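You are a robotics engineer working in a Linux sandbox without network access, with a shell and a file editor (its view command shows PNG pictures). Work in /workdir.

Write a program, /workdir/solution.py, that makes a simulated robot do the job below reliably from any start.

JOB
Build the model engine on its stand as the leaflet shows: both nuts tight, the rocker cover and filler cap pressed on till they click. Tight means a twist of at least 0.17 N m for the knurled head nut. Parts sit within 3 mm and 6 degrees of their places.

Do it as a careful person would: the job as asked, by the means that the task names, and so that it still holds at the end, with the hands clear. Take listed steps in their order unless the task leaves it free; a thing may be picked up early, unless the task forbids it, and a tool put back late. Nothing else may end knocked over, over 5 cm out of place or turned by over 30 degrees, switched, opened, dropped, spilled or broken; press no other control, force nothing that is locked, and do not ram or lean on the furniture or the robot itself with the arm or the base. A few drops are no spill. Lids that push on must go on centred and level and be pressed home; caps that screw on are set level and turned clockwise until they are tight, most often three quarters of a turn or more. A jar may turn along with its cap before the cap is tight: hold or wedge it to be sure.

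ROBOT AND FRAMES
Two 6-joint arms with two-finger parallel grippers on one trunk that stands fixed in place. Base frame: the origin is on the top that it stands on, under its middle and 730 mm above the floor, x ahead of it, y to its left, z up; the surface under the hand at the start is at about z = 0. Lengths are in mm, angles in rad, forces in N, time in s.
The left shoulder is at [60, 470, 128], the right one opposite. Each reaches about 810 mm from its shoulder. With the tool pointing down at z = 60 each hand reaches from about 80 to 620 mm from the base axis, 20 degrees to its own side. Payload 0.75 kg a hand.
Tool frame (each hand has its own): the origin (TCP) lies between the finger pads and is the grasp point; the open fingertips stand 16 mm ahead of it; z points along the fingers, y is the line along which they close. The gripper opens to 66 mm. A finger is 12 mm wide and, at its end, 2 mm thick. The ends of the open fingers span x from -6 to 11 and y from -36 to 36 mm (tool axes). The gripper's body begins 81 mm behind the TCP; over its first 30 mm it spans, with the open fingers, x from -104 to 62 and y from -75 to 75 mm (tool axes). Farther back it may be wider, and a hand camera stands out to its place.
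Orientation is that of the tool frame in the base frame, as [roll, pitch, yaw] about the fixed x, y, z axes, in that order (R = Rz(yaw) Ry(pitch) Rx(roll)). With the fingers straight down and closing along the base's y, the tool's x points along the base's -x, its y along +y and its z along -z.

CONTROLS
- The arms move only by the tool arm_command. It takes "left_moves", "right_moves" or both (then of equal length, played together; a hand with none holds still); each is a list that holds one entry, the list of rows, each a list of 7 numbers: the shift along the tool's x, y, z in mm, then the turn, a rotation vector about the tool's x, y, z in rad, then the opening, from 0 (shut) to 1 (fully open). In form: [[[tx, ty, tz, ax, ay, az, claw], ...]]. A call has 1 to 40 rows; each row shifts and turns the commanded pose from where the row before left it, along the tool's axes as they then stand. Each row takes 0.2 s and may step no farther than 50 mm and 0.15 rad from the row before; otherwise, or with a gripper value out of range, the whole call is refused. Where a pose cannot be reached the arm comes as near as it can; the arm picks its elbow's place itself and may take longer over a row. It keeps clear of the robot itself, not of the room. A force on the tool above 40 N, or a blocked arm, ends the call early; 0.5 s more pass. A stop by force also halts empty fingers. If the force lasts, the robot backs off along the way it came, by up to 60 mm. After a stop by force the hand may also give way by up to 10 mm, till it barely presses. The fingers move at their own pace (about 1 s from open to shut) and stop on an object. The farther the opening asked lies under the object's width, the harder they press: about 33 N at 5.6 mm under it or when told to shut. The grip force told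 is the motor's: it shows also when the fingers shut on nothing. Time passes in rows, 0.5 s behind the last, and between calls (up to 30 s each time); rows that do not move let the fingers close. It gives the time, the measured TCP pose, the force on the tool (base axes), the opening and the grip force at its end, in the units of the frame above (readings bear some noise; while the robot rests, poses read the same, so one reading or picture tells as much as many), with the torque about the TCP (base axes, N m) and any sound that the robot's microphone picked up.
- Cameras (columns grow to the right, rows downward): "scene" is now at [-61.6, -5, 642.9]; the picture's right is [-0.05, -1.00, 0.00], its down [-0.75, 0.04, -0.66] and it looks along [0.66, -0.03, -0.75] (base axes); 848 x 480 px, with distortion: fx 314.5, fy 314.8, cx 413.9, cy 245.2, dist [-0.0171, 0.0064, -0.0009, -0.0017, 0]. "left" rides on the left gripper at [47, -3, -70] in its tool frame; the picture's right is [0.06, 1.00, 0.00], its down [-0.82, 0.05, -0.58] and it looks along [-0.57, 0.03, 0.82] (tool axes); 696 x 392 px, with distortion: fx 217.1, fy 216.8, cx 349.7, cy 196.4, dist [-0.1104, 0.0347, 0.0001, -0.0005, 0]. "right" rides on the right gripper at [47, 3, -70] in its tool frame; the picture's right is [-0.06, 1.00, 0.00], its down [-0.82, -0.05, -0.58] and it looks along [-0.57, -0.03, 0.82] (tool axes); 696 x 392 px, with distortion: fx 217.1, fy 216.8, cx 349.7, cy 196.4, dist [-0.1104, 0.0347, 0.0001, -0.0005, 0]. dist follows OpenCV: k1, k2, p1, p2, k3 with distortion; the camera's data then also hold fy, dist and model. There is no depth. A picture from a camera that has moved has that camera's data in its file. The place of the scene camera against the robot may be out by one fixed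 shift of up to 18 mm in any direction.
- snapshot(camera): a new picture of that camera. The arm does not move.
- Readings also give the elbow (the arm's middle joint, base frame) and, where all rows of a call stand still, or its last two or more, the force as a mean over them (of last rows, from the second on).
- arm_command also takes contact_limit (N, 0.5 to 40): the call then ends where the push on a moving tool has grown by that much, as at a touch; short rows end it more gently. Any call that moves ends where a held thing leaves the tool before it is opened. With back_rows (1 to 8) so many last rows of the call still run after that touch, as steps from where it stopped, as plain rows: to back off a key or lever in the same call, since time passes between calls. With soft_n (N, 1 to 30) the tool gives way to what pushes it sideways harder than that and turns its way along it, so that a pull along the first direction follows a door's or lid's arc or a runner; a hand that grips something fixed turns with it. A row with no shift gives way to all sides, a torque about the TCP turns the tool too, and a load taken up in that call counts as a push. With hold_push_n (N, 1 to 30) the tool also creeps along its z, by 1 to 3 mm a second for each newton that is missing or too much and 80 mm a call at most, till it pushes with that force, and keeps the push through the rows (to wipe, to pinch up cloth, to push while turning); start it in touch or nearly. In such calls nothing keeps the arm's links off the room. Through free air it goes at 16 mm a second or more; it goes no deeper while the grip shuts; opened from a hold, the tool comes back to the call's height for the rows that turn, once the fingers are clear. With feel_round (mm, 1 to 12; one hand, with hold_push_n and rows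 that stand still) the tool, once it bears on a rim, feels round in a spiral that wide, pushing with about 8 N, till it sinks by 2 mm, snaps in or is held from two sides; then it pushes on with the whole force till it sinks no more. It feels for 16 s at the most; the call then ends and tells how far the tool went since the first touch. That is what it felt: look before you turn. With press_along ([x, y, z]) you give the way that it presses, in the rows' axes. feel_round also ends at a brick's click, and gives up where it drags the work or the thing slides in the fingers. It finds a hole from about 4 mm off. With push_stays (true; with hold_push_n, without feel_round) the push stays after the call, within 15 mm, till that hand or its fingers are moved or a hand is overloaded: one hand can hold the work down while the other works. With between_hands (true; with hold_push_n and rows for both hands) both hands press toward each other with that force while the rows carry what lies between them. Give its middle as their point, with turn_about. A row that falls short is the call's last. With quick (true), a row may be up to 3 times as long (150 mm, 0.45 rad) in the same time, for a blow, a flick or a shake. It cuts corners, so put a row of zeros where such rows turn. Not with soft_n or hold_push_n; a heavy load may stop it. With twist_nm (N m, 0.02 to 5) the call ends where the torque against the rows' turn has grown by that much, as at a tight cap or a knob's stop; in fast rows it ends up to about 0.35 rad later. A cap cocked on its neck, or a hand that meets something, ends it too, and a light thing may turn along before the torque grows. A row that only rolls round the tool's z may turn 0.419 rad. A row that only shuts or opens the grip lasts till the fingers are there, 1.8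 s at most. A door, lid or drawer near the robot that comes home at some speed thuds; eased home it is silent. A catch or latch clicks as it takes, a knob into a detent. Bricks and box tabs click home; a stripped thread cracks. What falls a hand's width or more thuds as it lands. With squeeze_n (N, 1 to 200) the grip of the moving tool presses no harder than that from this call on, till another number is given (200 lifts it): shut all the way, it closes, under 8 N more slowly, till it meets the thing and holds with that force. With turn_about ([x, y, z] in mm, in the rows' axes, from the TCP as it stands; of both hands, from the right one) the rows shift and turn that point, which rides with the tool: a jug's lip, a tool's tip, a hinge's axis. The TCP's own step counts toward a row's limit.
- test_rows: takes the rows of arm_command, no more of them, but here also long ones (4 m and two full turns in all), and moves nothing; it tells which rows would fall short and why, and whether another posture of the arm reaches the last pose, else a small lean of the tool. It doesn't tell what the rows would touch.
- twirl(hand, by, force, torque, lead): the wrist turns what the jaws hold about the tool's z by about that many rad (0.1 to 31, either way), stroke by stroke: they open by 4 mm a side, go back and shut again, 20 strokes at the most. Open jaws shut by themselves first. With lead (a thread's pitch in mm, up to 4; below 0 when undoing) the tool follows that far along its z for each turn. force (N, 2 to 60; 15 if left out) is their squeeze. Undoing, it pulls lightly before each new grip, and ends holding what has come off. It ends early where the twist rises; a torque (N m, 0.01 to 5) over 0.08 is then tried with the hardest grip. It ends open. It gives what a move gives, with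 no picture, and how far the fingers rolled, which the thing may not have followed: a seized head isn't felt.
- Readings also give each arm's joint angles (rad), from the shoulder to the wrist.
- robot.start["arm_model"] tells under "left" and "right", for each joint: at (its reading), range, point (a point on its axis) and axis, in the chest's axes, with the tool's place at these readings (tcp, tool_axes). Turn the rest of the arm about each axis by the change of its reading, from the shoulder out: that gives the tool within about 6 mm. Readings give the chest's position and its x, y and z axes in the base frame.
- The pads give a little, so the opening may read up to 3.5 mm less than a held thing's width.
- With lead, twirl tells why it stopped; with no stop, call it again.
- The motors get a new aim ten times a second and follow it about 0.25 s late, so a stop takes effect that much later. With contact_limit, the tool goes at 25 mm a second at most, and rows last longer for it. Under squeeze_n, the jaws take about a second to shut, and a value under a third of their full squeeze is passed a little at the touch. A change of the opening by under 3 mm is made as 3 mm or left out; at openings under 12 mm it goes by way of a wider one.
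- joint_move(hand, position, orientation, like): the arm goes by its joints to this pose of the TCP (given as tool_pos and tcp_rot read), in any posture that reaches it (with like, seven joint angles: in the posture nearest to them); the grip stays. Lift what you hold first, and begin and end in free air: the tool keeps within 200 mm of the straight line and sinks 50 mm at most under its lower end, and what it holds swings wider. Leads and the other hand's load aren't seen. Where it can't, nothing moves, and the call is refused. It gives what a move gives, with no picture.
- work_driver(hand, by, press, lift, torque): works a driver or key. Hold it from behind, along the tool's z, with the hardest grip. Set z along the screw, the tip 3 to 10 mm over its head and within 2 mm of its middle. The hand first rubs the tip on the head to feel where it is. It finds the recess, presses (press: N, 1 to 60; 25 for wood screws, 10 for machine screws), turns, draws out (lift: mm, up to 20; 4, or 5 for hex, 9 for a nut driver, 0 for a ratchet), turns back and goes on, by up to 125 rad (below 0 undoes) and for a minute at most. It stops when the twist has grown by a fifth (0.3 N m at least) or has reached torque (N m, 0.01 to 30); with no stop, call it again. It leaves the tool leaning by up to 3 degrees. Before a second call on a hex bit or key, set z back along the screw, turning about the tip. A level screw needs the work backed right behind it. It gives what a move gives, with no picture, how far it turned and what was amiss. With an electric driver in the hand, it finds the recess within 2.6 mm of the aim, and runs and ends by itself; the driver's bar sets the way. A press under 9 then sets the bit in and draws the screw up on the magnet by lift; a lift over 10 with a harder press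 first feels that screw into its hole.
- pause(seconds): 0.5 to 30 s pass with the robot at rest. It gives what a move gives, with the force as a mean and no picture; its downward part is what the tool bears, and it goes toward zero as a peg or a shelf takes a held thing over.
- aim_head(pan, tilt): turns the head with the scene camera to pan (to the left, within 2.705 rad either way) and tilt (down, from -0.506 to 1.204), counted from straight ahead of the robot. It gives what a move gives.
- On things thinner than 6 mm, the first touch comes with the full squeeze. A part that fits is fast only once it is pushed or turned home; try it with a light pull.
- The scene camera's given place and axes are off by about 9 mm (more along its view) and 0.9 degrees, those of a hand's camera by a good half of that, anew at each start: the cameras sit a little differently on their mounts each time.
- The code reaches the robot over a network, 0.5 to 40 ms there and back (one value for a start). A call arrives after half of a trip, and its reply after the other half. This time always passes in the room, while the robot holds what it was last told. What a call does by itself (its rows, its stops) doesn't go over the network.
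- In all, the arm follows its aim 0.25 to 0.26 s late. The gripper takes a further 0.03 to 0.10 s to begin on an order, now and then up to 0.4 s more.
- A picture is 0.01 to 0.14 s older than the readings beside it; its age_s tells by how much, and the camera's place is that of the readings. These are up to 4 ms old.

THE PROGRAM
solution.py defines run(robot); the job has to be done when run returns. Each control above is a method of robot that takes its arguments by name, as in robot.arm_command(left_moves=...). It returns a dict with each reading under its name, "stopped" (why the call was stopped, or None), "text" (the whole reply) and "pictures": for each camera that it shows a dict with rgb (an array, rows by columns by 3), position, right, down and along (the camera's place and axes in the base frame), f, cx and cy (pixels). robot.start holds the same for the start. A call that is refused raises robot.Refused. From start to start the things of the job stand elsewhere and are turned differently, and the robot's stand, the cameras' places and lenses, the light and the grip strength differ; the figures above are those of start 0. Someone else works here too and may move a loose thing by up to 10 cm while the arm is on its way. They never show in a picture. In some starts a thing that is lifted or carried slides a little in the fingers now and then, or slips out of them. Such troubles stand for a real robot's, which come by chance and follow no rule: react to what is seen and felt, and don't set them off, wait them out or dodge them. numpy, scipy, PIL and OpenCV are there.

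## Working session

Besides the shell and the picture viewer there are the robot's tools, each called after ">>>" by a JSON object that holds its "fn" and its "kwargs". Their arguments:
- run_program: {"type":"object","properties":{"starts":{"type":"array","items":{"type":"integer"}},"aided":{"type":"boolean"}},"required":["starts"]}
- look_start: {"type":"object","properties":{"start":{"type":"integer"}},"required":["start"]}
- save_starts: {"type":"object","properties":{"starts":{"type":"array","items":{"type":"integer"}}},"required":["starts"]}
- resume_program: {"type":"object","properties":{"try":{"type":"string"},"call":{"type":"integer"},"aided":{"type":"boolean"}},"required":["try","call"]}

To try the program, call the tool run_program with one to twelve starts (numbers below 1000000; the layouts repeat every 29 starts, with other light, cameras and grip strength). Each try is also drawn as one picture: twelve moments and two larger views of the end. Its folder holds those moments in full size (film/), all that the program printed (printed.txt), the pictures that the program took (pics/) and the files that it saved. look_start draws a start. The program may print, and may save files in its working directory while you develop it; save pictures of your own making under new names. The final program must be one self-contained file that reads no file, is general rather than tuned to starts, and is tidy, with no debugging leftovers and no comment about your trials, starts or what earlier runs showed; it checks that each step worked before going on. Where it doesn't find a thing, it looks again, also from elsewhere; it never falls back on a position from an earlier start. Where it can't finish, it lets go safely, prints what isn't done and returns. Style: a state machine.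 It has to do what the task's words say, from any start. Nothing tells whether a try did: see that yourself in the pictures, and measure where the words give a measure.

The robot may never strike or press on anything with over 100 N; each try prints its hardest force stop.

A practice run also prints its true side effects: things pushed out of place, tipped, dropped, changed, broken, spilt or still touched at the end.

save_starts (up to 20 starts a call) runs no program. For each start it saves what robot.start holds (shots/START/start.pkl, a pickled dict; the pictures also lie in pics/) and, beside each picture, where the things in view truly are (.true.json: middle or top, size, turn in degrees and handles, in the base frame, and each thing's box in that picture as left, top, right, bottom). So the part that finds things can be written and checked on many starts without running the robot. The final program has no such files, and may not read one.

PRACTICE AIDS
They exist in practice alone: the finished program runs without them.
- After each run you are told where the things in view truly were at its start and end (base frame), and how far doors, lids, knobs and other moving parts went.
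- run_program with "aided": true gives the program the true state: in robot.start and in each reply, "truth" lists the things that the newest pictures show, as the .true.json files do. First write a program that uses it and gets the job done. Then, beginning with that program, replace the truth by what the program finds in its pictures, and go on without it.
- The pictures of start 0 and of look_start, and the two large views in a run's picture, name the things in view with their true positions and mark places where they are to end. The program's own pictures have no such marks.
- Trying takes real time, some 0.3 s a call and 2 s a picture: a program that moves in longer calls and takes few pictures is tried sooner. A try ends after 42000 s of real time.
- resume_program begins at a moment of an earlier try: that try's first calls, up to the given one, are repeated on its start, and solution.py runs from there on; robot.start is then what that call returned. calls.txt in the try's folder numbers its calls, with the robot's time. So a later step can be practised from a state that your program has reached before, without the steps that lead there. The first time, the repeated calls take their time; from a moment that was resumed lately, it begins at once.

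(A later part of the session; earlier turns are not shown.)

```bash
cd /workdir && cat src/d_linkage.py src/e_belief.py src/f_picture.py
```

```text
from c_kit import *
# ----------------------------------------------------------------------------
# Arm kinematics
# ----------------------------------------------------------------------------

FLANGE = rot(-90 * DEG * Y) @ DOWN


class Linkage:
    """Waist, shoulder, elbow and a roll-pitch-roll wrist; all angles are zero with the arm straight up."""

    def __init__(self, model, chest):
        points = np.array(model['point']) + chest
        self.shoulder = points[1]
        self.links = length(np.diff([points[1], points[3], points[5], model['tcp'] + chest], axis=0))

    def chain(self, q):
        """The tool's pose, and a point on each joint's axis with that axis."""
        waist = rot(q[0] * Z)
        fore = waist @ rot((q[1] + q[2] - np.pi / 2) * Y)
        rolled = fore @ rot(q[3] * X)
        hand = rolled @ rot(q[4] * Y) @ rot(q[5] * X)
        elbow = self.shoulder + self.links[0] * waist @ (np.sin(q[1]), 0, np.cos(q[1]))
        wrist = elbow + self.links[1] * fore[:, 0]
        tool = pose(wrist + self.links[2] * hand[:, 0], hand @ FLANGE)
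        return (tool, np.array([self.shoulder, self.shoulder, elbow, wrist, wrist, wrist]),
                np.array([Z, waist[:, 1], waist[:, 1], fore[:, 0], rolled[:, 1], hand[:, 0]]))

    def tool(self, q):
        return self.chain(q)[0]

    def jacobian(self, q):
        """The tool's twist in its own frame for a turn of each joint."""
        tool, points, axes = self.chain(q)
        return np.hstack([np.cross(axes, tool[:3, 3] - points) @ tool[:3, :3], axes @ tool[:3, :3]]).T

    def levers(self, q):
        """The hand's lever for gravity about each joint, in units of the forearm's length."""
        tool, points, axes = self.chain(q)
        return (np.cross(apply(tool, -110 * Z) - points, -Z) * axes).sum(1) / self.links[1]

    def angles(self, tool):
        """The joint angles for a pose; the elbow is straight where it is out of reach."""
        upper, fore, hand = self.links
        wrist = apply(tool, -hand * Z) - self.shoulder
        elbow = np.arccos(np.clip((wrist @ wrist - upper ** 2 - fore ** 2) / (2 * upper * fore), -1, 1))
        shoulder = (np.arctan2(length(wrist[:2]), wrist[2])
                    - np.arctan2(fore * np.sin(elbow), upper + fore * np.cos(elbow)))
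        m = (rot(bearing(wrist) * Z) @ rot((shoulder + elbow - np.pi / 2) * Y)).T @ tool[:3, :3] @ FLANGE.T
        return np.array([bearing(wrist), shoulder, elbow, np.arctan2(m[1, 0], -m[2, 0]),
                         np.arccos(np.clip(m[0, 0], -1, 1)), np.arctan2(m[0, 1], m[0, 2])])
from d_linkage import *
# ----------------------------------------------------------------------------
# Belief: one Kalman filter over the arms' errors, the cameras' mounts and the parts
# ----------------------------------------------------------------------------

STATES = 180


def spread(shift, turn):
    """Standard deviations of a twist from mm and degrees, each one number or three."""
    return np.r_[np.broadcast_to(shift, 3), np.broadcast_to(turn, 3) * DEG]


class Belief:
    def __init__(self):
        self.cover = np.zeros((STATES, STATES))
        self.members = []

    def enrol(self, member, count):
        first = self.members[-1].slots.stop if self.members else 0
        self.members.append(member)
        return slice(first, first + count)

    def forget(self, slots, sigma):
        self.cover[slots] = self.cover[:, slots] = 0
        self.cover[slots, slots] = np.diag(np.square(sigma))

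    def between(self, outer, inner):
        """The pose of one frame in another, and its twist for a change of each state."""
        (a, da), (b, db) = outer.locate(), inner.locate()
        relative = inverse(a) @ b
        return relative, db - adjoint(inverse(relative)) @ da

    def doubt(self, outer, inner):
        slope = self.between(outer, inner)[1]
        return slope @ self.cover @ slope.T

    def update(self, slope, weight, pull):
        """Takes in a measurement of slope @ state, given as its weight and weight @ innovation."""
        gain = self.cover @ slope.T @ np.linalg.inv(np.eye(len(pull)) + weight @ slope @ self.cover @ slope.T)
        change = gain @ pull
        self.cover -= gain @ weight @ (slope @ self.cover)
        self.cover = (self.cover + self.cover.T) / 2
        for member in self.members:
            member.correct(change[member.slots])


class Ground:
    world = np.eye(4)

    def locate(self):
        return self.world, np.zeros((6, STATES))

    def relax(self):
        pass


GROUND = Ground()


class Frame:
    """An uncertain pose that rides on another frame."""

    def __init__(self, belief, parent=GROUND, local=np.eye(4), sigma=np.zeros(6)):
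        self.belief, self.slots = belief, belief.enrol(self, 6)
        self.put(parent, local, sigma)

    def put(self, parent, local, sigma):
        self.parent, self.local = parent, local
        self.belief.forget(self.slots, sigma)

    def correct(self, change):
        self.local = self.local @ nudge(change)

    @property
    def world(self):
        return self.parent.world @ self.local

    def locate(self):
        outer, slope = self.parent.locate()
        slope = adjoint(inverse(self.local)) @ slope
        slope[:, self.slots] += np.eye(6)
        return outer @ self.local, slope

    def hand_to(self, parent):
        self.local, slope = self.belief.between(parent, self)
        self.parent = parent
        carry = np.eye(STATES)
        carry[self.slots] = slope
        self.belief.cover = carry @ self.belief.cover @ carry.T

    def loosen(self, sigma, about=np.eye(4)):
        """Allows for a move since it was last seen, along and about the axes of a pose in its own frame."""
        root = adjoint(about) * sigma
        self.belief.cover[self.slots, self.slots] += root @ root.T

    def pin(self, outer, relative, sigma, about=np.eye(4)):
        """Takes in that it stands at a pose in another frame, to within sigma."""
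        now, slope = self.belief.between(outer, self)
        weight = np.diag(1 / np.square(sigma))
        self.belief.update(adjoint(inverse(about)) @ slope, weight,
                           weight @ twist_of(inverse(now @ about) @ relative @ about))


class TrueTool:
    """Where the fingers really are: the motors' angles plus fixed offsets, sag under gravity and play."""

    OFFSET = np.array([1.2, 1.2, 1.5, 2.5, 2.5, 2.5]) * DEG
    SAG = np.array([0, 0.3, 0.4, 1.0, 1.0, 0]) * DEG
    PLAY = np.array([0.05, 0.05, 0.07, 0.2, 0.2, 0.12]) * DEG

    def __init__(self, belief, linkage):
        self.belief, self.linkage = belief, linkage
        self.base = Frame(belief, sigma=spread(0.7, 0.1))
        self.slots = belief.enrol(self, 18)
        self.errors, self.motors = np.zeros((3, 6)), np.zeros(6)
        belief.forget(self.slots, np.r_[self.OFFSET, self.SAG, self.PLAY])

    def correct(self, change):
        self.errors += change.reshape(3, 6)

    def moved_to(self, motors):
        if np.abs(motors - self.motors).max() > 1e-6:
            self.motors, self.errors[2] = motors, 0
            self.belief.forget(slice(self.slots.stop - 6, self.slots.stop), self.PLAY)

    def relax(self):
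        """Lets the errors be learnt afresh to some degree."""
        self.belief.cover[self.slots, self.slots] += np.diag(np.r_[0.1 * self.OFFSET, 0.1 * self.SAG, self.PLAY] ** 2)

    def error_at(self, q):
        return self.errors[0] + self.errors[1] * self.linkage.levers(q) + self.errors[2]

    def world_at(self, motors):
        return self.base.world @ self.linkage.tool(motors + self.error_at(motors))

    @property
    def world(self):
        return self.world_at(self.motors)

    def locate(self):
        q = self.motors + self.error_at(self.motors)
        tool, jacobian = self.linkage.tool(q), self.linkage.jacobian(q)
        base, slope = self.base.locate()
        slope = adjoint(inverse(tool)) @ slope
        slope[:, self.slots] = np.hstack([jacobian, jacobian * self.linkage.levers(self.motors), jacobian])
        return base @ tool, slope

    def motors_for(self, world):
        """The motor angles that truly put the tool at a pose."""
        q = self.linkage.angles(inverse(self.base.world) @ world)
        return q - self.error_at(q - self.errors[0])
from e_belief import *
# ----------------------------------------------------------------------------
# Pictures, and fitting a shape to one
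# ----------------------------------------------------------------------------


def sample(image, pixels, how=cv2.INTER_LINEAR):
    return cv2.remap(image, np.asarray(pixels, np.float32), None, how, borderMode=cv2.BORDER_REPLICATE)


def contrast(change, inks):
    """How strongly a change of colour goes the way of each ink."""
    return np.where(inks == ANY, 0.8 * np.sqrt(np.einsum('...c,...c', change, change)),
                    1.7 * np.einsum('...c,...c', change, INKS[inks].astype(np.float32)))


class Picture:
    def __init__(self, data):
        self.rgb = cv2.GaussianBlur(np.asarray(data['rgb'], np.float32), (0, 0), 0.6)
        self.focal = np.array([data['f'], data.get('fy', data['f'])])
        self.middle = np.array([data['cx'], data['cy']])
        self.dist = np.array(data.get('dist', np.zeros(5)), float)
        self.size = np.array(self.rgb.shape[1::-1])
        self.blocked = np.zeros(self.rgb.shape[:2], np.uint8)
        self.slopes = {}

    def project(self, points):
        x, y = (np.clip(points[..., i] / np.maximum(points[..., 2], 1e-3), -4, 4) for i in (0, 1))
        k1, k2, p1, p2, k3 = self.dist
        r = x * x + y * y
        radial = 1 + r * (k1 + r * (k2 + r * k3))
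        return np.stack([x * radial + 2 * p1 * x * y + p2 * (r + 2 * x * x),
                         y * radial + 2 * p2 * x * y + p1 * (r + 2 * y * y)], -1) * self.focal + self.middle

    def rays(self, pixels):
        flat = (np.reshape(pixels, (-1, 1, 2)) - self.middle) / self.focal
        flat = cv2.undistortPointsIter(flat, np.eye(3), self.dist, None, None, (cv2.TERM_CRITERIA_COUNT, 30, 0))
        return np.c_[flat[:, 0], np.ones(len(flat))]

    def shows(self, points):
        """Which points of the camera's frame are in the picture and not behind the robot."""
        pixels = self.project(points)
        inside = (points[..., 2] > 10) & (pixels > 4).all(-1) & (pixels < self.size - 5).all(-1)
        column, row = pixels[inside].round().astype(int).T
        inside[inside] = self.blocked[row, column] == 0
        return inside

    def paint(self, mask, corners, grow=0):
        """Marks where a convex piece shows."""
        corners = corners[corners[:, 2] > 1]
        if len(corners) > 2:
            hull = cv2.convexHull((8 * np.clip(self.project(corners), -3000, 3000)).round().astype(np.int32))
            cv2.fillConvexPoly(mask, hull, 1, shift=3)
            if grow:
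                cv2.polylines(mask, [hull], True, 1, 2 * grow, shift=3)

    def slope(self, blur):
        if blur not in self.slopes:
            soft = cv2.GaussianBlur(np.sqrt(self.rgb), (0, 0), blur)
            self.slopes[blur] = [cv2.Sobel(soft, -1, 1 - i, i, scale=np.hypot(blur, 1) / 8) for i in (0, 1)]
        return self.slopes[blur]

    def edge_offsets(self, pixels, normals, inks, reach):
        """How far along each normal the likeliest edge lies, and how clear it is (0 to 1)."""
        steps = np.arange(-2 * np.ceil(reach + 1), 2 * np.ceil(reach + 1) + 1) / 2
        track = pixels[:, None] + normals[:, None] * steps[:, None]
        aside = normals[:, None, ::-1] * (1, -1)
        colour = sum(sample(self.rgb, track + k * aside, cv2.INTER_CUBIC) for k in (-1, 0, 1)) / 3
        fall = np.maximum(contrast(colour[:, :-2] - colour[:, 2:], inks[:, None]), 0)
        before, at, after = fall[:, :-2], fall[:, 1:-1], fall[:, 2:]
        merit = np.sqrt(at) * np.exp(-0.5 * (steps[2:-2] / reach) ** 2) * ((at > before) & (at >= after))
        best = np.arange(len(pixels)), merit.argmax(1)
        between = (before - after)[best] / np.minimum((before - 2 * at + after)[best], -1e-6) / 4
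        clear = np.clip((at[best] - 3) / (3 + 0.07 * colour.mean((1, 2))), 0, 1) * (merit[best] > 0)
        return steps[2:-2][best[1]] + np.clip(between, -0.5, 0.5), clear


class Outline:
    """A shape's visible edge points in a picture, and how they move with a twist of the shape."""

    def __init__(self, picture, shape, relative, others):
        eye = inverse(relative)[:3, 3]
        points, shown = shape.edges(eye)
        shown &= picture.shows(apply(relative, points))
        shown[shown] = ~shape.hides(points[shown] + unit(eye - points[shown]), eye, -0.7)
        for other, placed, grow in others:
            into = inverse(placed)
            shown[shown] = ~other.hides(apply(into @ relative, points[shown] + 2 * unit(eye - points[shown])),
                                        into[:3, 3], grow)
        self.picture, self.points, self.rows = picture, points[shown], shape.rows[shown]
        self.inks = self.rows[:, 13].astype(int)
        self.place(relative)

    def place(self, relative):
        seen = apply(relative, self.points)
        self.pixels = self.picture.project(seen)
        shift = (self.picture.project(seen + 0.01 * relative[:3, :3].T[:, None]) - self.pixels).transpose(1, 2, 0) * 100
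        self.motion = np.concatenate([shift, np.cross(self.points[:, None], shift)], 2)
        self.normals = unit(np.einsum('nij,nj->ni', shift, self.rows[:, 3:6]))[:, ::-1] * (-1, 1)
        self.scale = self.picture.focal[0] / length(seen)

    def scores(self, pixels, pick, blur):
        """How well the picked points lie on edges of their kind, for many sets of pixels."""
        gx, gy = (sample(g, pixels) for g in self.picture.slope(blur))
        nx, ny = self.normals[pick].astype(np.float32).T[..., None]
        askew = gx * ny - gy * nx
        along = contrast(-gx * nx - gy * ny, self.inks[pick]) - 0.7 * np.sqrt(np.einsum('...c,...c', askew, askew))
        return np.clip(along / 0.8, 0, 1).mean(1)


def widened(doubt):
    return 1.5 * doubt + np.diag(spread(0.6, 0.4) ** 2)


class Fit:
    """A shape drawn onto the edges of a picture from a first guess, and held back by a prior."""

    FEWEST = 14

    def __init__(self, picture, shape, prior, doubt, guess, others, reaches):
        self.relative, self.share, self.count, self.surprise = guess, 0.0, 0, 0.0
        stiffness = np.linalg.inv(widened(doubt))
        for turn, reach in enumerate(reaches):
            if turn % 2 == 0:
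                self.outline = outline = Outline(picture, shape, self.relative, others)
                self.count = len(outline.points)
                if self.count < self.FEWEST:
                    return
                edge = np.unique(outline.rows[:, 14], return_inverse=True)[1]
                noise = 0.3 ** 2 + np.bincount(edge)[edge] / 3 * (0.2 ** 2 + (0.1 * outline.scale) ** 2)
            outline.place(self.relative)
            offsets, clear = picture.edge_offsets(outline.pixels, outline.normals, outline.inks, reach)
            slope = np.einsum('ni,nij->nj', outline.normals, outline.motion)
            drift, step = twist_of(inverse(prior) @ self.relative), np.zeros(6)
            for tolerance in reach * np.array([1.0, 0.6, 0.5]):
                trust = clear / (1 + ((offsets - slope @ step) / tolerance) ** 2) ** 2 / noise
                self.weight, pull = slope.T @ (slope * trust[:, None]), slope.T @ (trust * offsets)
                step = np.linalg.solve(self.weight + stiffness, pull - stiffness @ drift)
            self.relative = self.relative @ nudge(step)
        self.shift = twist_of(inverse(prior) @ self.relative)
        self.pull = (self.weight + stiffness) @ self.shift
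        self.hits = clear * np.exp(-0.5 * ((offsets - slope @ step) / (0.55 + 0.1 * outline.scale)) ** 2)
        self.share = self.hits.mean()
        self.allow_for_flaws()
        change = np.linalg.solve(np.eye(6) + self.weight @ doubt, self.pull)
        self.surprise = np.sqrt(max(change @ doubt @ change, 0))

    def allow_for_flaws(self):
        """No shape is exact, so its pose is trusted only so far, and less where few of its edges agree."""
        middle = self.outline.points.mean(0)
        size = np.sqrt(((self.outline.points - middle) ** 2).sum(1).mean())
        slip = (0.05 + 0.1 / self.outline.scale.mean()) / max(self.share, 0.1)
        view = inverse(self.relative)[:3, 3] - middle
        root = adjoint(pose(middle)) @ np.c_[np.diag([1, 1, 1] + [2 / size] * 3), np.r_[0.7 * view / size, NIL]] * slip
        damping = np.linalg.inv(np.eye(6) + self.weight @ root @ root.T)
        self.weight, self.pull = damping @ self.weight, damping @ self.pull


def best_fit(picture, shape, prior, doubt, others):
    """Tries a grid of poses over all that the prior allows, and refines the best few."""
    outline = Outline(picture, shape, prior, others)
    count = len(outline.points)
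    if count < Fit.FEWEST:
        return Fit(picture, shape, prior, doubt, prior, others, (1.5,))
    sizes, axes = np.linalg.eigh(widened(doubt))
    root = axes * np.sqrt(np.maximum(sizes, 0))
    _, sway, modes = np.linalg.svd(outline.motion.reshape(-1, 6) @ root / np.sqrt(count), full_matrices=False)
    if sway[0] < 1.3:
        return Fit(picture, shape, prior, doubt, prior, others, (3, 2, 1.5))
    step = 1.5
    while np.prod(2 * np.round(2.7 * sway / step) + 1) > 6000:
        step *= 1.15
    levels = [np.arange(-n, n + 1) * step for n in np.round(2.7 * sway / step)]
    grid = lattice(*levels)
    grid = grid[length(grid / (sway + 1e-9)) < 3.4]
    twists = grid / (sway + 1e-9) @ modes @ root.T
    pick = np.unique(np.linspace(0, count - 1, 110).astype(int))
    moved = outline.points[pick] @ Rotation.from_rotvec(twists[:, 3:]).as_matrix().transpose(0, 2, 1)
    scores = outline.scores(picture.project(apply(prior, moved + twists[:, None, :3])), pick, max(1, round(step / 2.5)))
    scores -= 0.003 * length(grid / (sway + 1e-9)) ** 2
    fits, top = [], scores.max()
    while not fits or (len(fits) < 3 and scores.max() > max(0.75 * top, 0)):
        best = scores.argmax()
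        fits.append(Fit(picture, shape, prior, doubt, prior @ nudge(twists[best]), others,
                        (step + 2, step + 1, 3, 2, 1.5)))
        scores[length(grid - grid[best]) < 2.1 * step] = -1
    return max(fits, key=lambda fit: fit.share * min(1, fit.count / (0.7 * count)) - 0.003 * fit.surprise ** 2)
```

```bash
cd /workdir && cat src/g_arm.py src/h_world.py src/j_plan.py
```

```text
from f_picture import *
# ----------------------------------------------------------------------------
# One arm: moving it in spite of friction, and what it feels
# ----------------------------------------------------------------------------


def camera_pose(data):
    axes = Rotation.from_matrix(np.array([data['right'], data['down'], data['along']]).T).as_matrix()
    return pose(data['position'], axes)


class Stopped(Exception):
    """A move ended early, or did not get where it should."""


class Arm:
    STIFFNESS = np.array([45, 265, 227, 80, 75, 12]) * 1e3
    BAND, BAND_PER_LEVER = np.array([3, 4, 7, 3, 1.5, 4.5]) / 1e3, np.array([0, 6, 0, 0, 0, 0]) / 1e3
    DROOP_PER_LEVER = np.array([0, -11, -11, 0, 0, 0]) / 1e3
    WRIST_REACH, ELBOW_ASIDE = 601.0, 545.0

    def __init__(self, robot, side, belief):
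        start = robot.start
        self.robot, self.side = robot, side
        self.linkage = Linkage(start['arm_model'][side], np.array(start['chest position']))
        self.tool = TrueTool(belief, self.linkage)
        self.read(start)
        self.camera = Frame(belief, self.tool, inverse(self.reading) @ camera_pose(start['pictures'][side]),
                            spread((3, 3, 7), 0.35))
        self.aim, self.aim_known = self.motors, False
        self.bias = np.zeros(6)
        self.opening = WIDEST

    def read(self, reply):
        self.reply = reply
        self.reading = pose(reply[self.side + '_tool_pos'],
                            Rotation.from_euler('xyz', reply[self.side + '_tcp_rot']).as_matrix())
        self.motors = self.linkage.angles(self.reading)
        self.tool.moved_to(self.motors)
        self.width = reply[self.side + '_width']
        self.force = np.array(reply[self.side + '_wrist_force'])

    def strain(self, world):
        """How near a pose lies to the arm's limits: 0 when easy, over 1 when out of reach."""
        q = self.tool.motors_for(world)
        stretch = length(apply(world, -self.linkage.links[2] * Z) - self.linkage.shoulder)
        elbow = self.linkage.shoulder[1] + self.linkage.links[0] * np.sin(q[1]) * np.sin(q[0])
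        room = ((self.WRIST_REACH - stretch) / 25, (self.ELBOW_ASIDE + elbow) / 30, (2.75 - q[2]) / 0.3,
                (2.0 - abs(q[3])) / 0.5, (2.15 - q[4]) / 0.05, (q[4] - 0.2) / 0.3, (2.95 - abs(q[5])) / 0.4)
        return max(0.0, 1 - min(room))

    def friction(self, q):
        """The middle and half the width of the band in which the aim may lead a joint without moving it."""
        levers = self.linkage.levers(q)
        return self.bias + self.DROOP_PER_LEVER * levers, self.BAND + self.BAND_PER_LEVER * np.abs(levers)

    def take_aim(self, aim):
        """Sets the aim outright, after a control that has moved it by itself."""
        tool = self.linkage.tool(aim)
        try:
            self.read(self.robot.joint_move(hand=self.side, position=tool[:3, 3].tolist(),
                                            orientation=Rotation.from_matrix(tool[:3, :3]).as_euler('xyz').tolist()))
            self.aim, self.aim_known = aim, not self.reply['stopped']
        except self.robot.Refused:
            self.aim_known = False
        if not self.aim_known:
            self.aim = self.motors

    def send(self, aims, still=0, **how):
        """Plays motor aims as rows, and tells why they were stopped."""
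        rows, claw = [], float(np.clip(self.opening / WIDEST, 0, 1))
        for aim in aims:
            a, b = self.linkage.tool(self.aim), self.linkage.tool(aim)
            step = twist_of(inverse(a) @ b)
            count = int(max(length(step[:3]) / 48, length(step[3:]) / 0.145)) + 1
            way = [blend(a, b, i / count) for i in range(count + 1)]
            rows += [twist_of(inverse(c) @ d).tolist() + [claw] for c, d in zip(way, way[1:])]
            self.aim = aim
        rows += [[0.0] * 6 + [claw]] * still
        for first in range(0, len(rows), 40):
            self.read(self.robot.arm_command(**{self.side + '_moves': [rows[first:first + 40]]}, **how))
            if self.reply['stopped']:
                self.aim, self.aim_known = self.motors, False
                break
        return self.reply['stopped']

    def aims_for(self, way):
        """Aims that lead each joint along a way of motor angles by as much as its friction takes."""
        if not self.aim_known:
            self.take_aim(self.motors + self.friction(self.motors)[0])
        middle, band = self.friction(self.motors)
        lead, last, aims = np.clip((self.aim - self.motors - middle) / band, -1, 1), self.motors, []
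        for q in way:
            middle, band = self.friction(q)
            lead, last = np.clip(lead + (q - last) / 0.001, -1, 1), q
            aims.append(q + middle + lead * band)
        return aims

    def follow(self, way, still=0):
        """Moves through free air, and learns from where the joints come to rest."""
        before = way[-2] if len(way) > 1 else self.motors
        stopped = self.send(self.aims_for(way), still)
        if stopped or length(self.linkage.tool(way[-1])[:3, 3] - self.reading[:3, 3]) > 30:
            self.aim, self.aim_known = self.motors, False
            raise Stopped(stopped or 'the arm fell short')
        middle, band = self.friction(self.motors)
        lead = self.aim - self.motors - middle
        moved = np.abs(way[-1] - before) > 0.002
        self.bias += np.where(moved, 0.6 * (lead - band * np.sign(way[-1] - before)), lead - np.clip(lead, -band, band))
        self.bias = np.clip(self.bias, -0.025, 0.025)

    def straight_way(self, goal, stride):
        here = self.tool.world
        step = twist_of(inverse(here) @ goal)
        count = int(max(length(step[:3]) / stride, length(step[3:]) / 0.1) * 1.5) + 1
        return [self.tool.motors_for(blend(here, goal, s))
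                for s in np.sin(np.linspace(0, np.pi / 2, count + 1)[1:]) ** 2]

    def go(self, goal, stride=25.0, still=0):
        self.follow(self.straight_way(goal, stride), still)

    def trim(self, goal, point):
        """Brings a point of the tool over its goal, with the right heading, by the nimble wrist alone."""
        here = self.tool.world
        slope = self.linkage.jacobian(self.motors)
        slope = np.vstack([here[:2, :3] @ (slope[:3] + np.cross(slope[3:].T, point).T), here[2, :3] @ slope[3:]])
        miss = np.r_[(apply(goal, point) - apply(here, point))[:2], rotvec(goal[:3, :3] @ here[:3, :3].T)[2]]
        scale = np.array([[1], [1], [80]])
        turn = np.linalg.lstsq(np.vstack([slope[:, 3:] * scale, 12 * np.eye(3)]), np.r_[miss * scale[:, 0], NIL])[0]
        self.follow([self.motors + np.r_[NIL, turn]])

    def lead_for(self, force, point=NIL):
        """How far the aims must lead the joints to press with a force at a point of the tool."""
        force = self.reading[:3, :3].T @ force
        return self.linkage.jacobian(self.motors).T @ np.r_[force, np.cross(point, force)] / self.STIFFNESS

    def jaws(self, opening, squeeze=200):
        self.opening = opening
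        self.send([], still=1, squeeze_n=squeeze)
from g_arm import *
# ----------------------------------------------------------------------------
# The world: where the parts are believed to be, kept up to date by looking
# ----------------------------------------------------------------------------


class Part(Frame):
    def __init__(self, belief, kind):
        super().__init__(belief)
        self.kind, self.shape, self.name = kind, kind.shape, kind.name
        self.found = False
        self.seat = None


class View:
    """A picture with the camera that took it."""

    def __init__(self, world, camera, data):
        self.world, self.camera, self.picture = world, camera, Picture(data)
        self.fits = {}
        into = inverse(camera.world)
        for arm in world.arms:
            tool = into @ arm.tool.world
            pieces = [apply(tool, finger_points(arm.width, side)) for side in (-1, 1)]
            if arm.camera is not camera:
                pieces += [apply(tool, corners) for corners in PALM.pieces()]
                joints = apply(into, arm.linkage.chain(arm.motors)[1])
                pieces += [(joints[i:i + 2, None] + lattice(*[(-28, 28)] * 3)).reshape(-1, 3) for i in (1, 2)]
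            for corners in pieces:
                self.picture.paint(self.picture.blocked, corners, 4)

    def others(self, part):
        into = inverse(self.camera.world)
        return [(other.shape, into @ other.world, 1.0) for other in self.world.present() if other is not part]

    def match(self, part, leeway=None):
        """Fits a part where it is believed to be, with more leeway if it may have moved."""
        belief = self.world.belief
        relative, slope = belief.between(self.camera, part)
        doubt = slope @ belief.cover @ slope.T + (0 if leeway is None else np.diag(leeway ** 2))
        fit = self.fits[part] = best_fit(self.picture, part.shape, relative, doubt, self.others(part))
        return fit

    def track(self, part, leeway=None, need=0.4):
        """Takes in where a part shows, and tells whether it did."""
        fit, moved = self.match(part), False
        if leeway is not None and fit.count >= Fit.FEWEST and (fit.share < 0.7 or fit.surprise > 4):
            loose = self.match(part, leeway)
            if loose.share > (1.0 if fit.surprise > 4.5 else 1.15) * fit.share:
                fit, moved = loose, True
        self.fits[part] = fit
        fit.good = bool(fit.share > need + 0.1 * (fit.surprise > 4.5))
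        if not fit.good:
            return False
        belief = self.world.belief
        if moved:
            part.loosen(leeway)
        if fit.surprise > 4.5:
            belief.cover[part.slots, part.slots] += np.outer(fit.shift, fit.shift) / 4
            self.camera.loosen(spread(0.05, 0.03))
            self.camera.parent.relax()
        belief.update(belief.between(self.camera, part)[1], fit.weight, fit.pull)
        return True


class World:
    def __init__(self, robot):
        self.robot, self.belief = robot, Belief()
        self.arms = [Arm(robot, side, self.belief) for side in ('left', 'right')]
        self.scene = Frame(self.belief)
        self.board, self.stand = Part(self.belief, BOARD), Part(self.belief, STAND)
        self.parts = [Part(self.belief, kind) for kind in KINDS for _ in kind.seats]
        for arm in self.arms:
            self.check_mount(arm, robot.start['pictures'][arm.side])

    def present(self):
        return [part for part in [self.stand] + self.parts if part.found]

    def named(self, name):
        return next(part for part in [self.stand] + self.parts if part.name == name)

    def check_mount(self, arm, data):
        """Learns how a hand camera really sits from where its own fingers show."""
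        relative, slope = self.belief.between(arm.camera, arm.tool)
        fit = best_fit(Picture(data), fingers_shape(arm.width), relative, slope @ self.belief.cover @ slope.T, ())
        if fit.share > 0.6:
            self.belief.update(slope, fit.weight, fit.pull)
        return fit.share > 0.6

    def view(self, arm=None):
        name = arm.side if arm else 'scene'
        return View(self, arm.camera if arm else self.scene, self.robot.snapshot(camera=name)['pictures'][name])

    def floor_at(self, place):
        return BOARD_TOP * (np.abs(apply(inverse(self.board.world), place)[..., :2]) < BOARD_HALF).all(-1)
from h_world import *
# ----------------------------------------------------------------------------
# Planning: room for the hand, grasps, and ways through the air
# ----------------------------------------------------------------------------

PALM_POINTS = PALM.filling(14)


def hand_points(width):
    return np.vstack([finger_points(width, -1, 3), finger_points(width, 1, 3), PALM_POINTS])


class Relief:
    """The height of everything on the table, in cells of 1 mm, widened by several margins."""

    CORNER, CELLS = np.array([-60.0, -700.0]), (780, 1400)
    MARGINS = (1, 3, 7, 14)

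    def __init__(self, world, without=()):
        board = world.board.world
        pieces = [apply(board, lattice((-160, 160), (-380, 380), [BOARD_TOP]))]
        pieces += [apply(board, corners) for corners in FIXTURES.pieces()]
        pieces += [apply(part.world, corners) for part in world.present() if part not in without
                   for corners in part.shape.pieces()]
        heights = np.zeros(self.CELLS, np.uint8)
        for corners in sorted(pieces, key=lambda corners: corners[:, 2].max()):
            hull = cv2.convexHull((corners[:, 1::-1] - self.CORNER[::-1]).round().astype(np.int32))
            cv2.fillConvexPoly(heights, hull, round(corners[:, 2].max()))
        self.maps = [cv2.dilate(heights, cv2.getStructuringElement(cv2.MORPH_ELLIPSE, (2 * m + 1,) * 2))
                     for m in self.MARGINS]

    def heights(self, points, level):
        cells = np.clip((points[..., :2] - self.CORNER + 0.5).astype(int), 0, np.array(self.CELLS) - 1)
        return self.maps[level][cells[..., 0], cells[..., 1]]

    def room(self, points, shyness=1.0):
        """The widest margin that the points keep; shyness is the share of it that they need below them too."""
        for level in reversed(range(len(self.MARGINS))):
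            if (points[..., 2] - shyness * self.MARGINS[level] > self.heights(points, level) - 0.6).all():
                return self.MARGINS[level]
        return 0


@dataclass
class Grasp:
    tool: np.ndarray    # the tool's pose in the part's frame
    width: float
    lean: float

    @property
    def wide(self):
        return min(self.width + 14, WIDEST)


def grasps_of(kind, leans):
    for turn, width, x, z in kind.grips:
        for lean in np.multiply(leans, DEG):
            depth = (z - kind.lowest - 5 * abs(np.sin(lean))) / np.cos(lean)
            pinch = (0.0 if kind.name == 'nut' and not lean else 2.5, 0, TIP - depth)
            yield Grasp(spin(turn * DEG) @ pose((x, 0, z), DOWN @ rot(lean * Y)) @ inverse(pose(pinch)), width, lean)


def alike(kind):
    return [spin(2 * np.pi * i / kind.ways) for i in range(kind.ways)]


def awkwardness(arm, relief, tool, rise, points):
    """A cost for working at a pose and coming to it from above; infinite where that can't be done."""
    strain = max(arm.strain(tool), arm.strain(pose(rise * Z) @ tool))
    if strain > 1:
        return np.inf
    room = relief.room(apply(tool, points), np.clip((TIP - points[:, 2] - 8) / 40, 0, 1))
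    return 2 * strain ** 2 + 3 / room + 0.1 * abs(arm.tool.motors_for(tool)[5]) if room else np.inf


def lifted(arm, tool, height):
    """The pose raised to a height, and drawn in towards the shoulder as far as it takes to reach it."""
    tool = pose(max(height - tool[2, 3], 0) * Z) @ tool
    wrist = apply(tool, -arm.linkage.links[2] * Z) - arm.linkage.shoulder
    beyond = length(wrist[:2]) - np.sqrt(max(arm.WRIST_REACH ** 2 - wrist[2] ** 2, 0))
    return pose(-max(beyond, 0) * unit(wrist * (1, 1, 0))) @ tool


def air_way(arm, relief, goal, points):
    """Motor angles that go up as far as needed, across and down to the goal."""
    here, best = arm.tool.world, None
    for height in np.arange(min(here[2, 3], goal[2, 3]), 330, 25):
        up, over = lifted(arm, here, height), lifted(arm, goal, height)
        shares = np.linspace(0, 1, 6)
        rise = [arm.tool.motors_for(blend(here, up, s)) for s in shares]
        fall = [arm.tool.motors_for(blend(over, goal, s)) for s in shares]
        way = np.vstack([rise[:-1], np.linspace(rise[-1], fall[0], 50), fall[1:]])
        tools = np.array([arm.tool.world_at(q) for q in way])
        rooms = [relief.room(apply(tool, points)) for tool in tools[5:-5]]
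        cost = np.mean(1 / (np.array(rooms) + 0.01)) + height / 5000
        if best is None or cost < best[0]:
            best = cost, way, tools
        if min(rooms) == relief.MARGINS[-1]:
            break
    _, way, tools = best
    steps = np.array([twist_of(inverse(a) @ b) for a, b in zip(tools, tools[1:])])
    rows = np.r_[0, np.cumsum(np.maximum(length(steps[:, :3]) / 40, length(steps[:, 3:]) / 0.13) + 1e-6)]
    ticks = np.arange(int(rows[-1]) + 3)
    ticks = np.cumsum(np.minimum(np.minimum(ticks + 1, ticks[::-1] + 0.4), 2.4))
    return np.array([np.interp(ticks / ticks[-1] * rows[-1], rows, q) for q in way.T]).T
```

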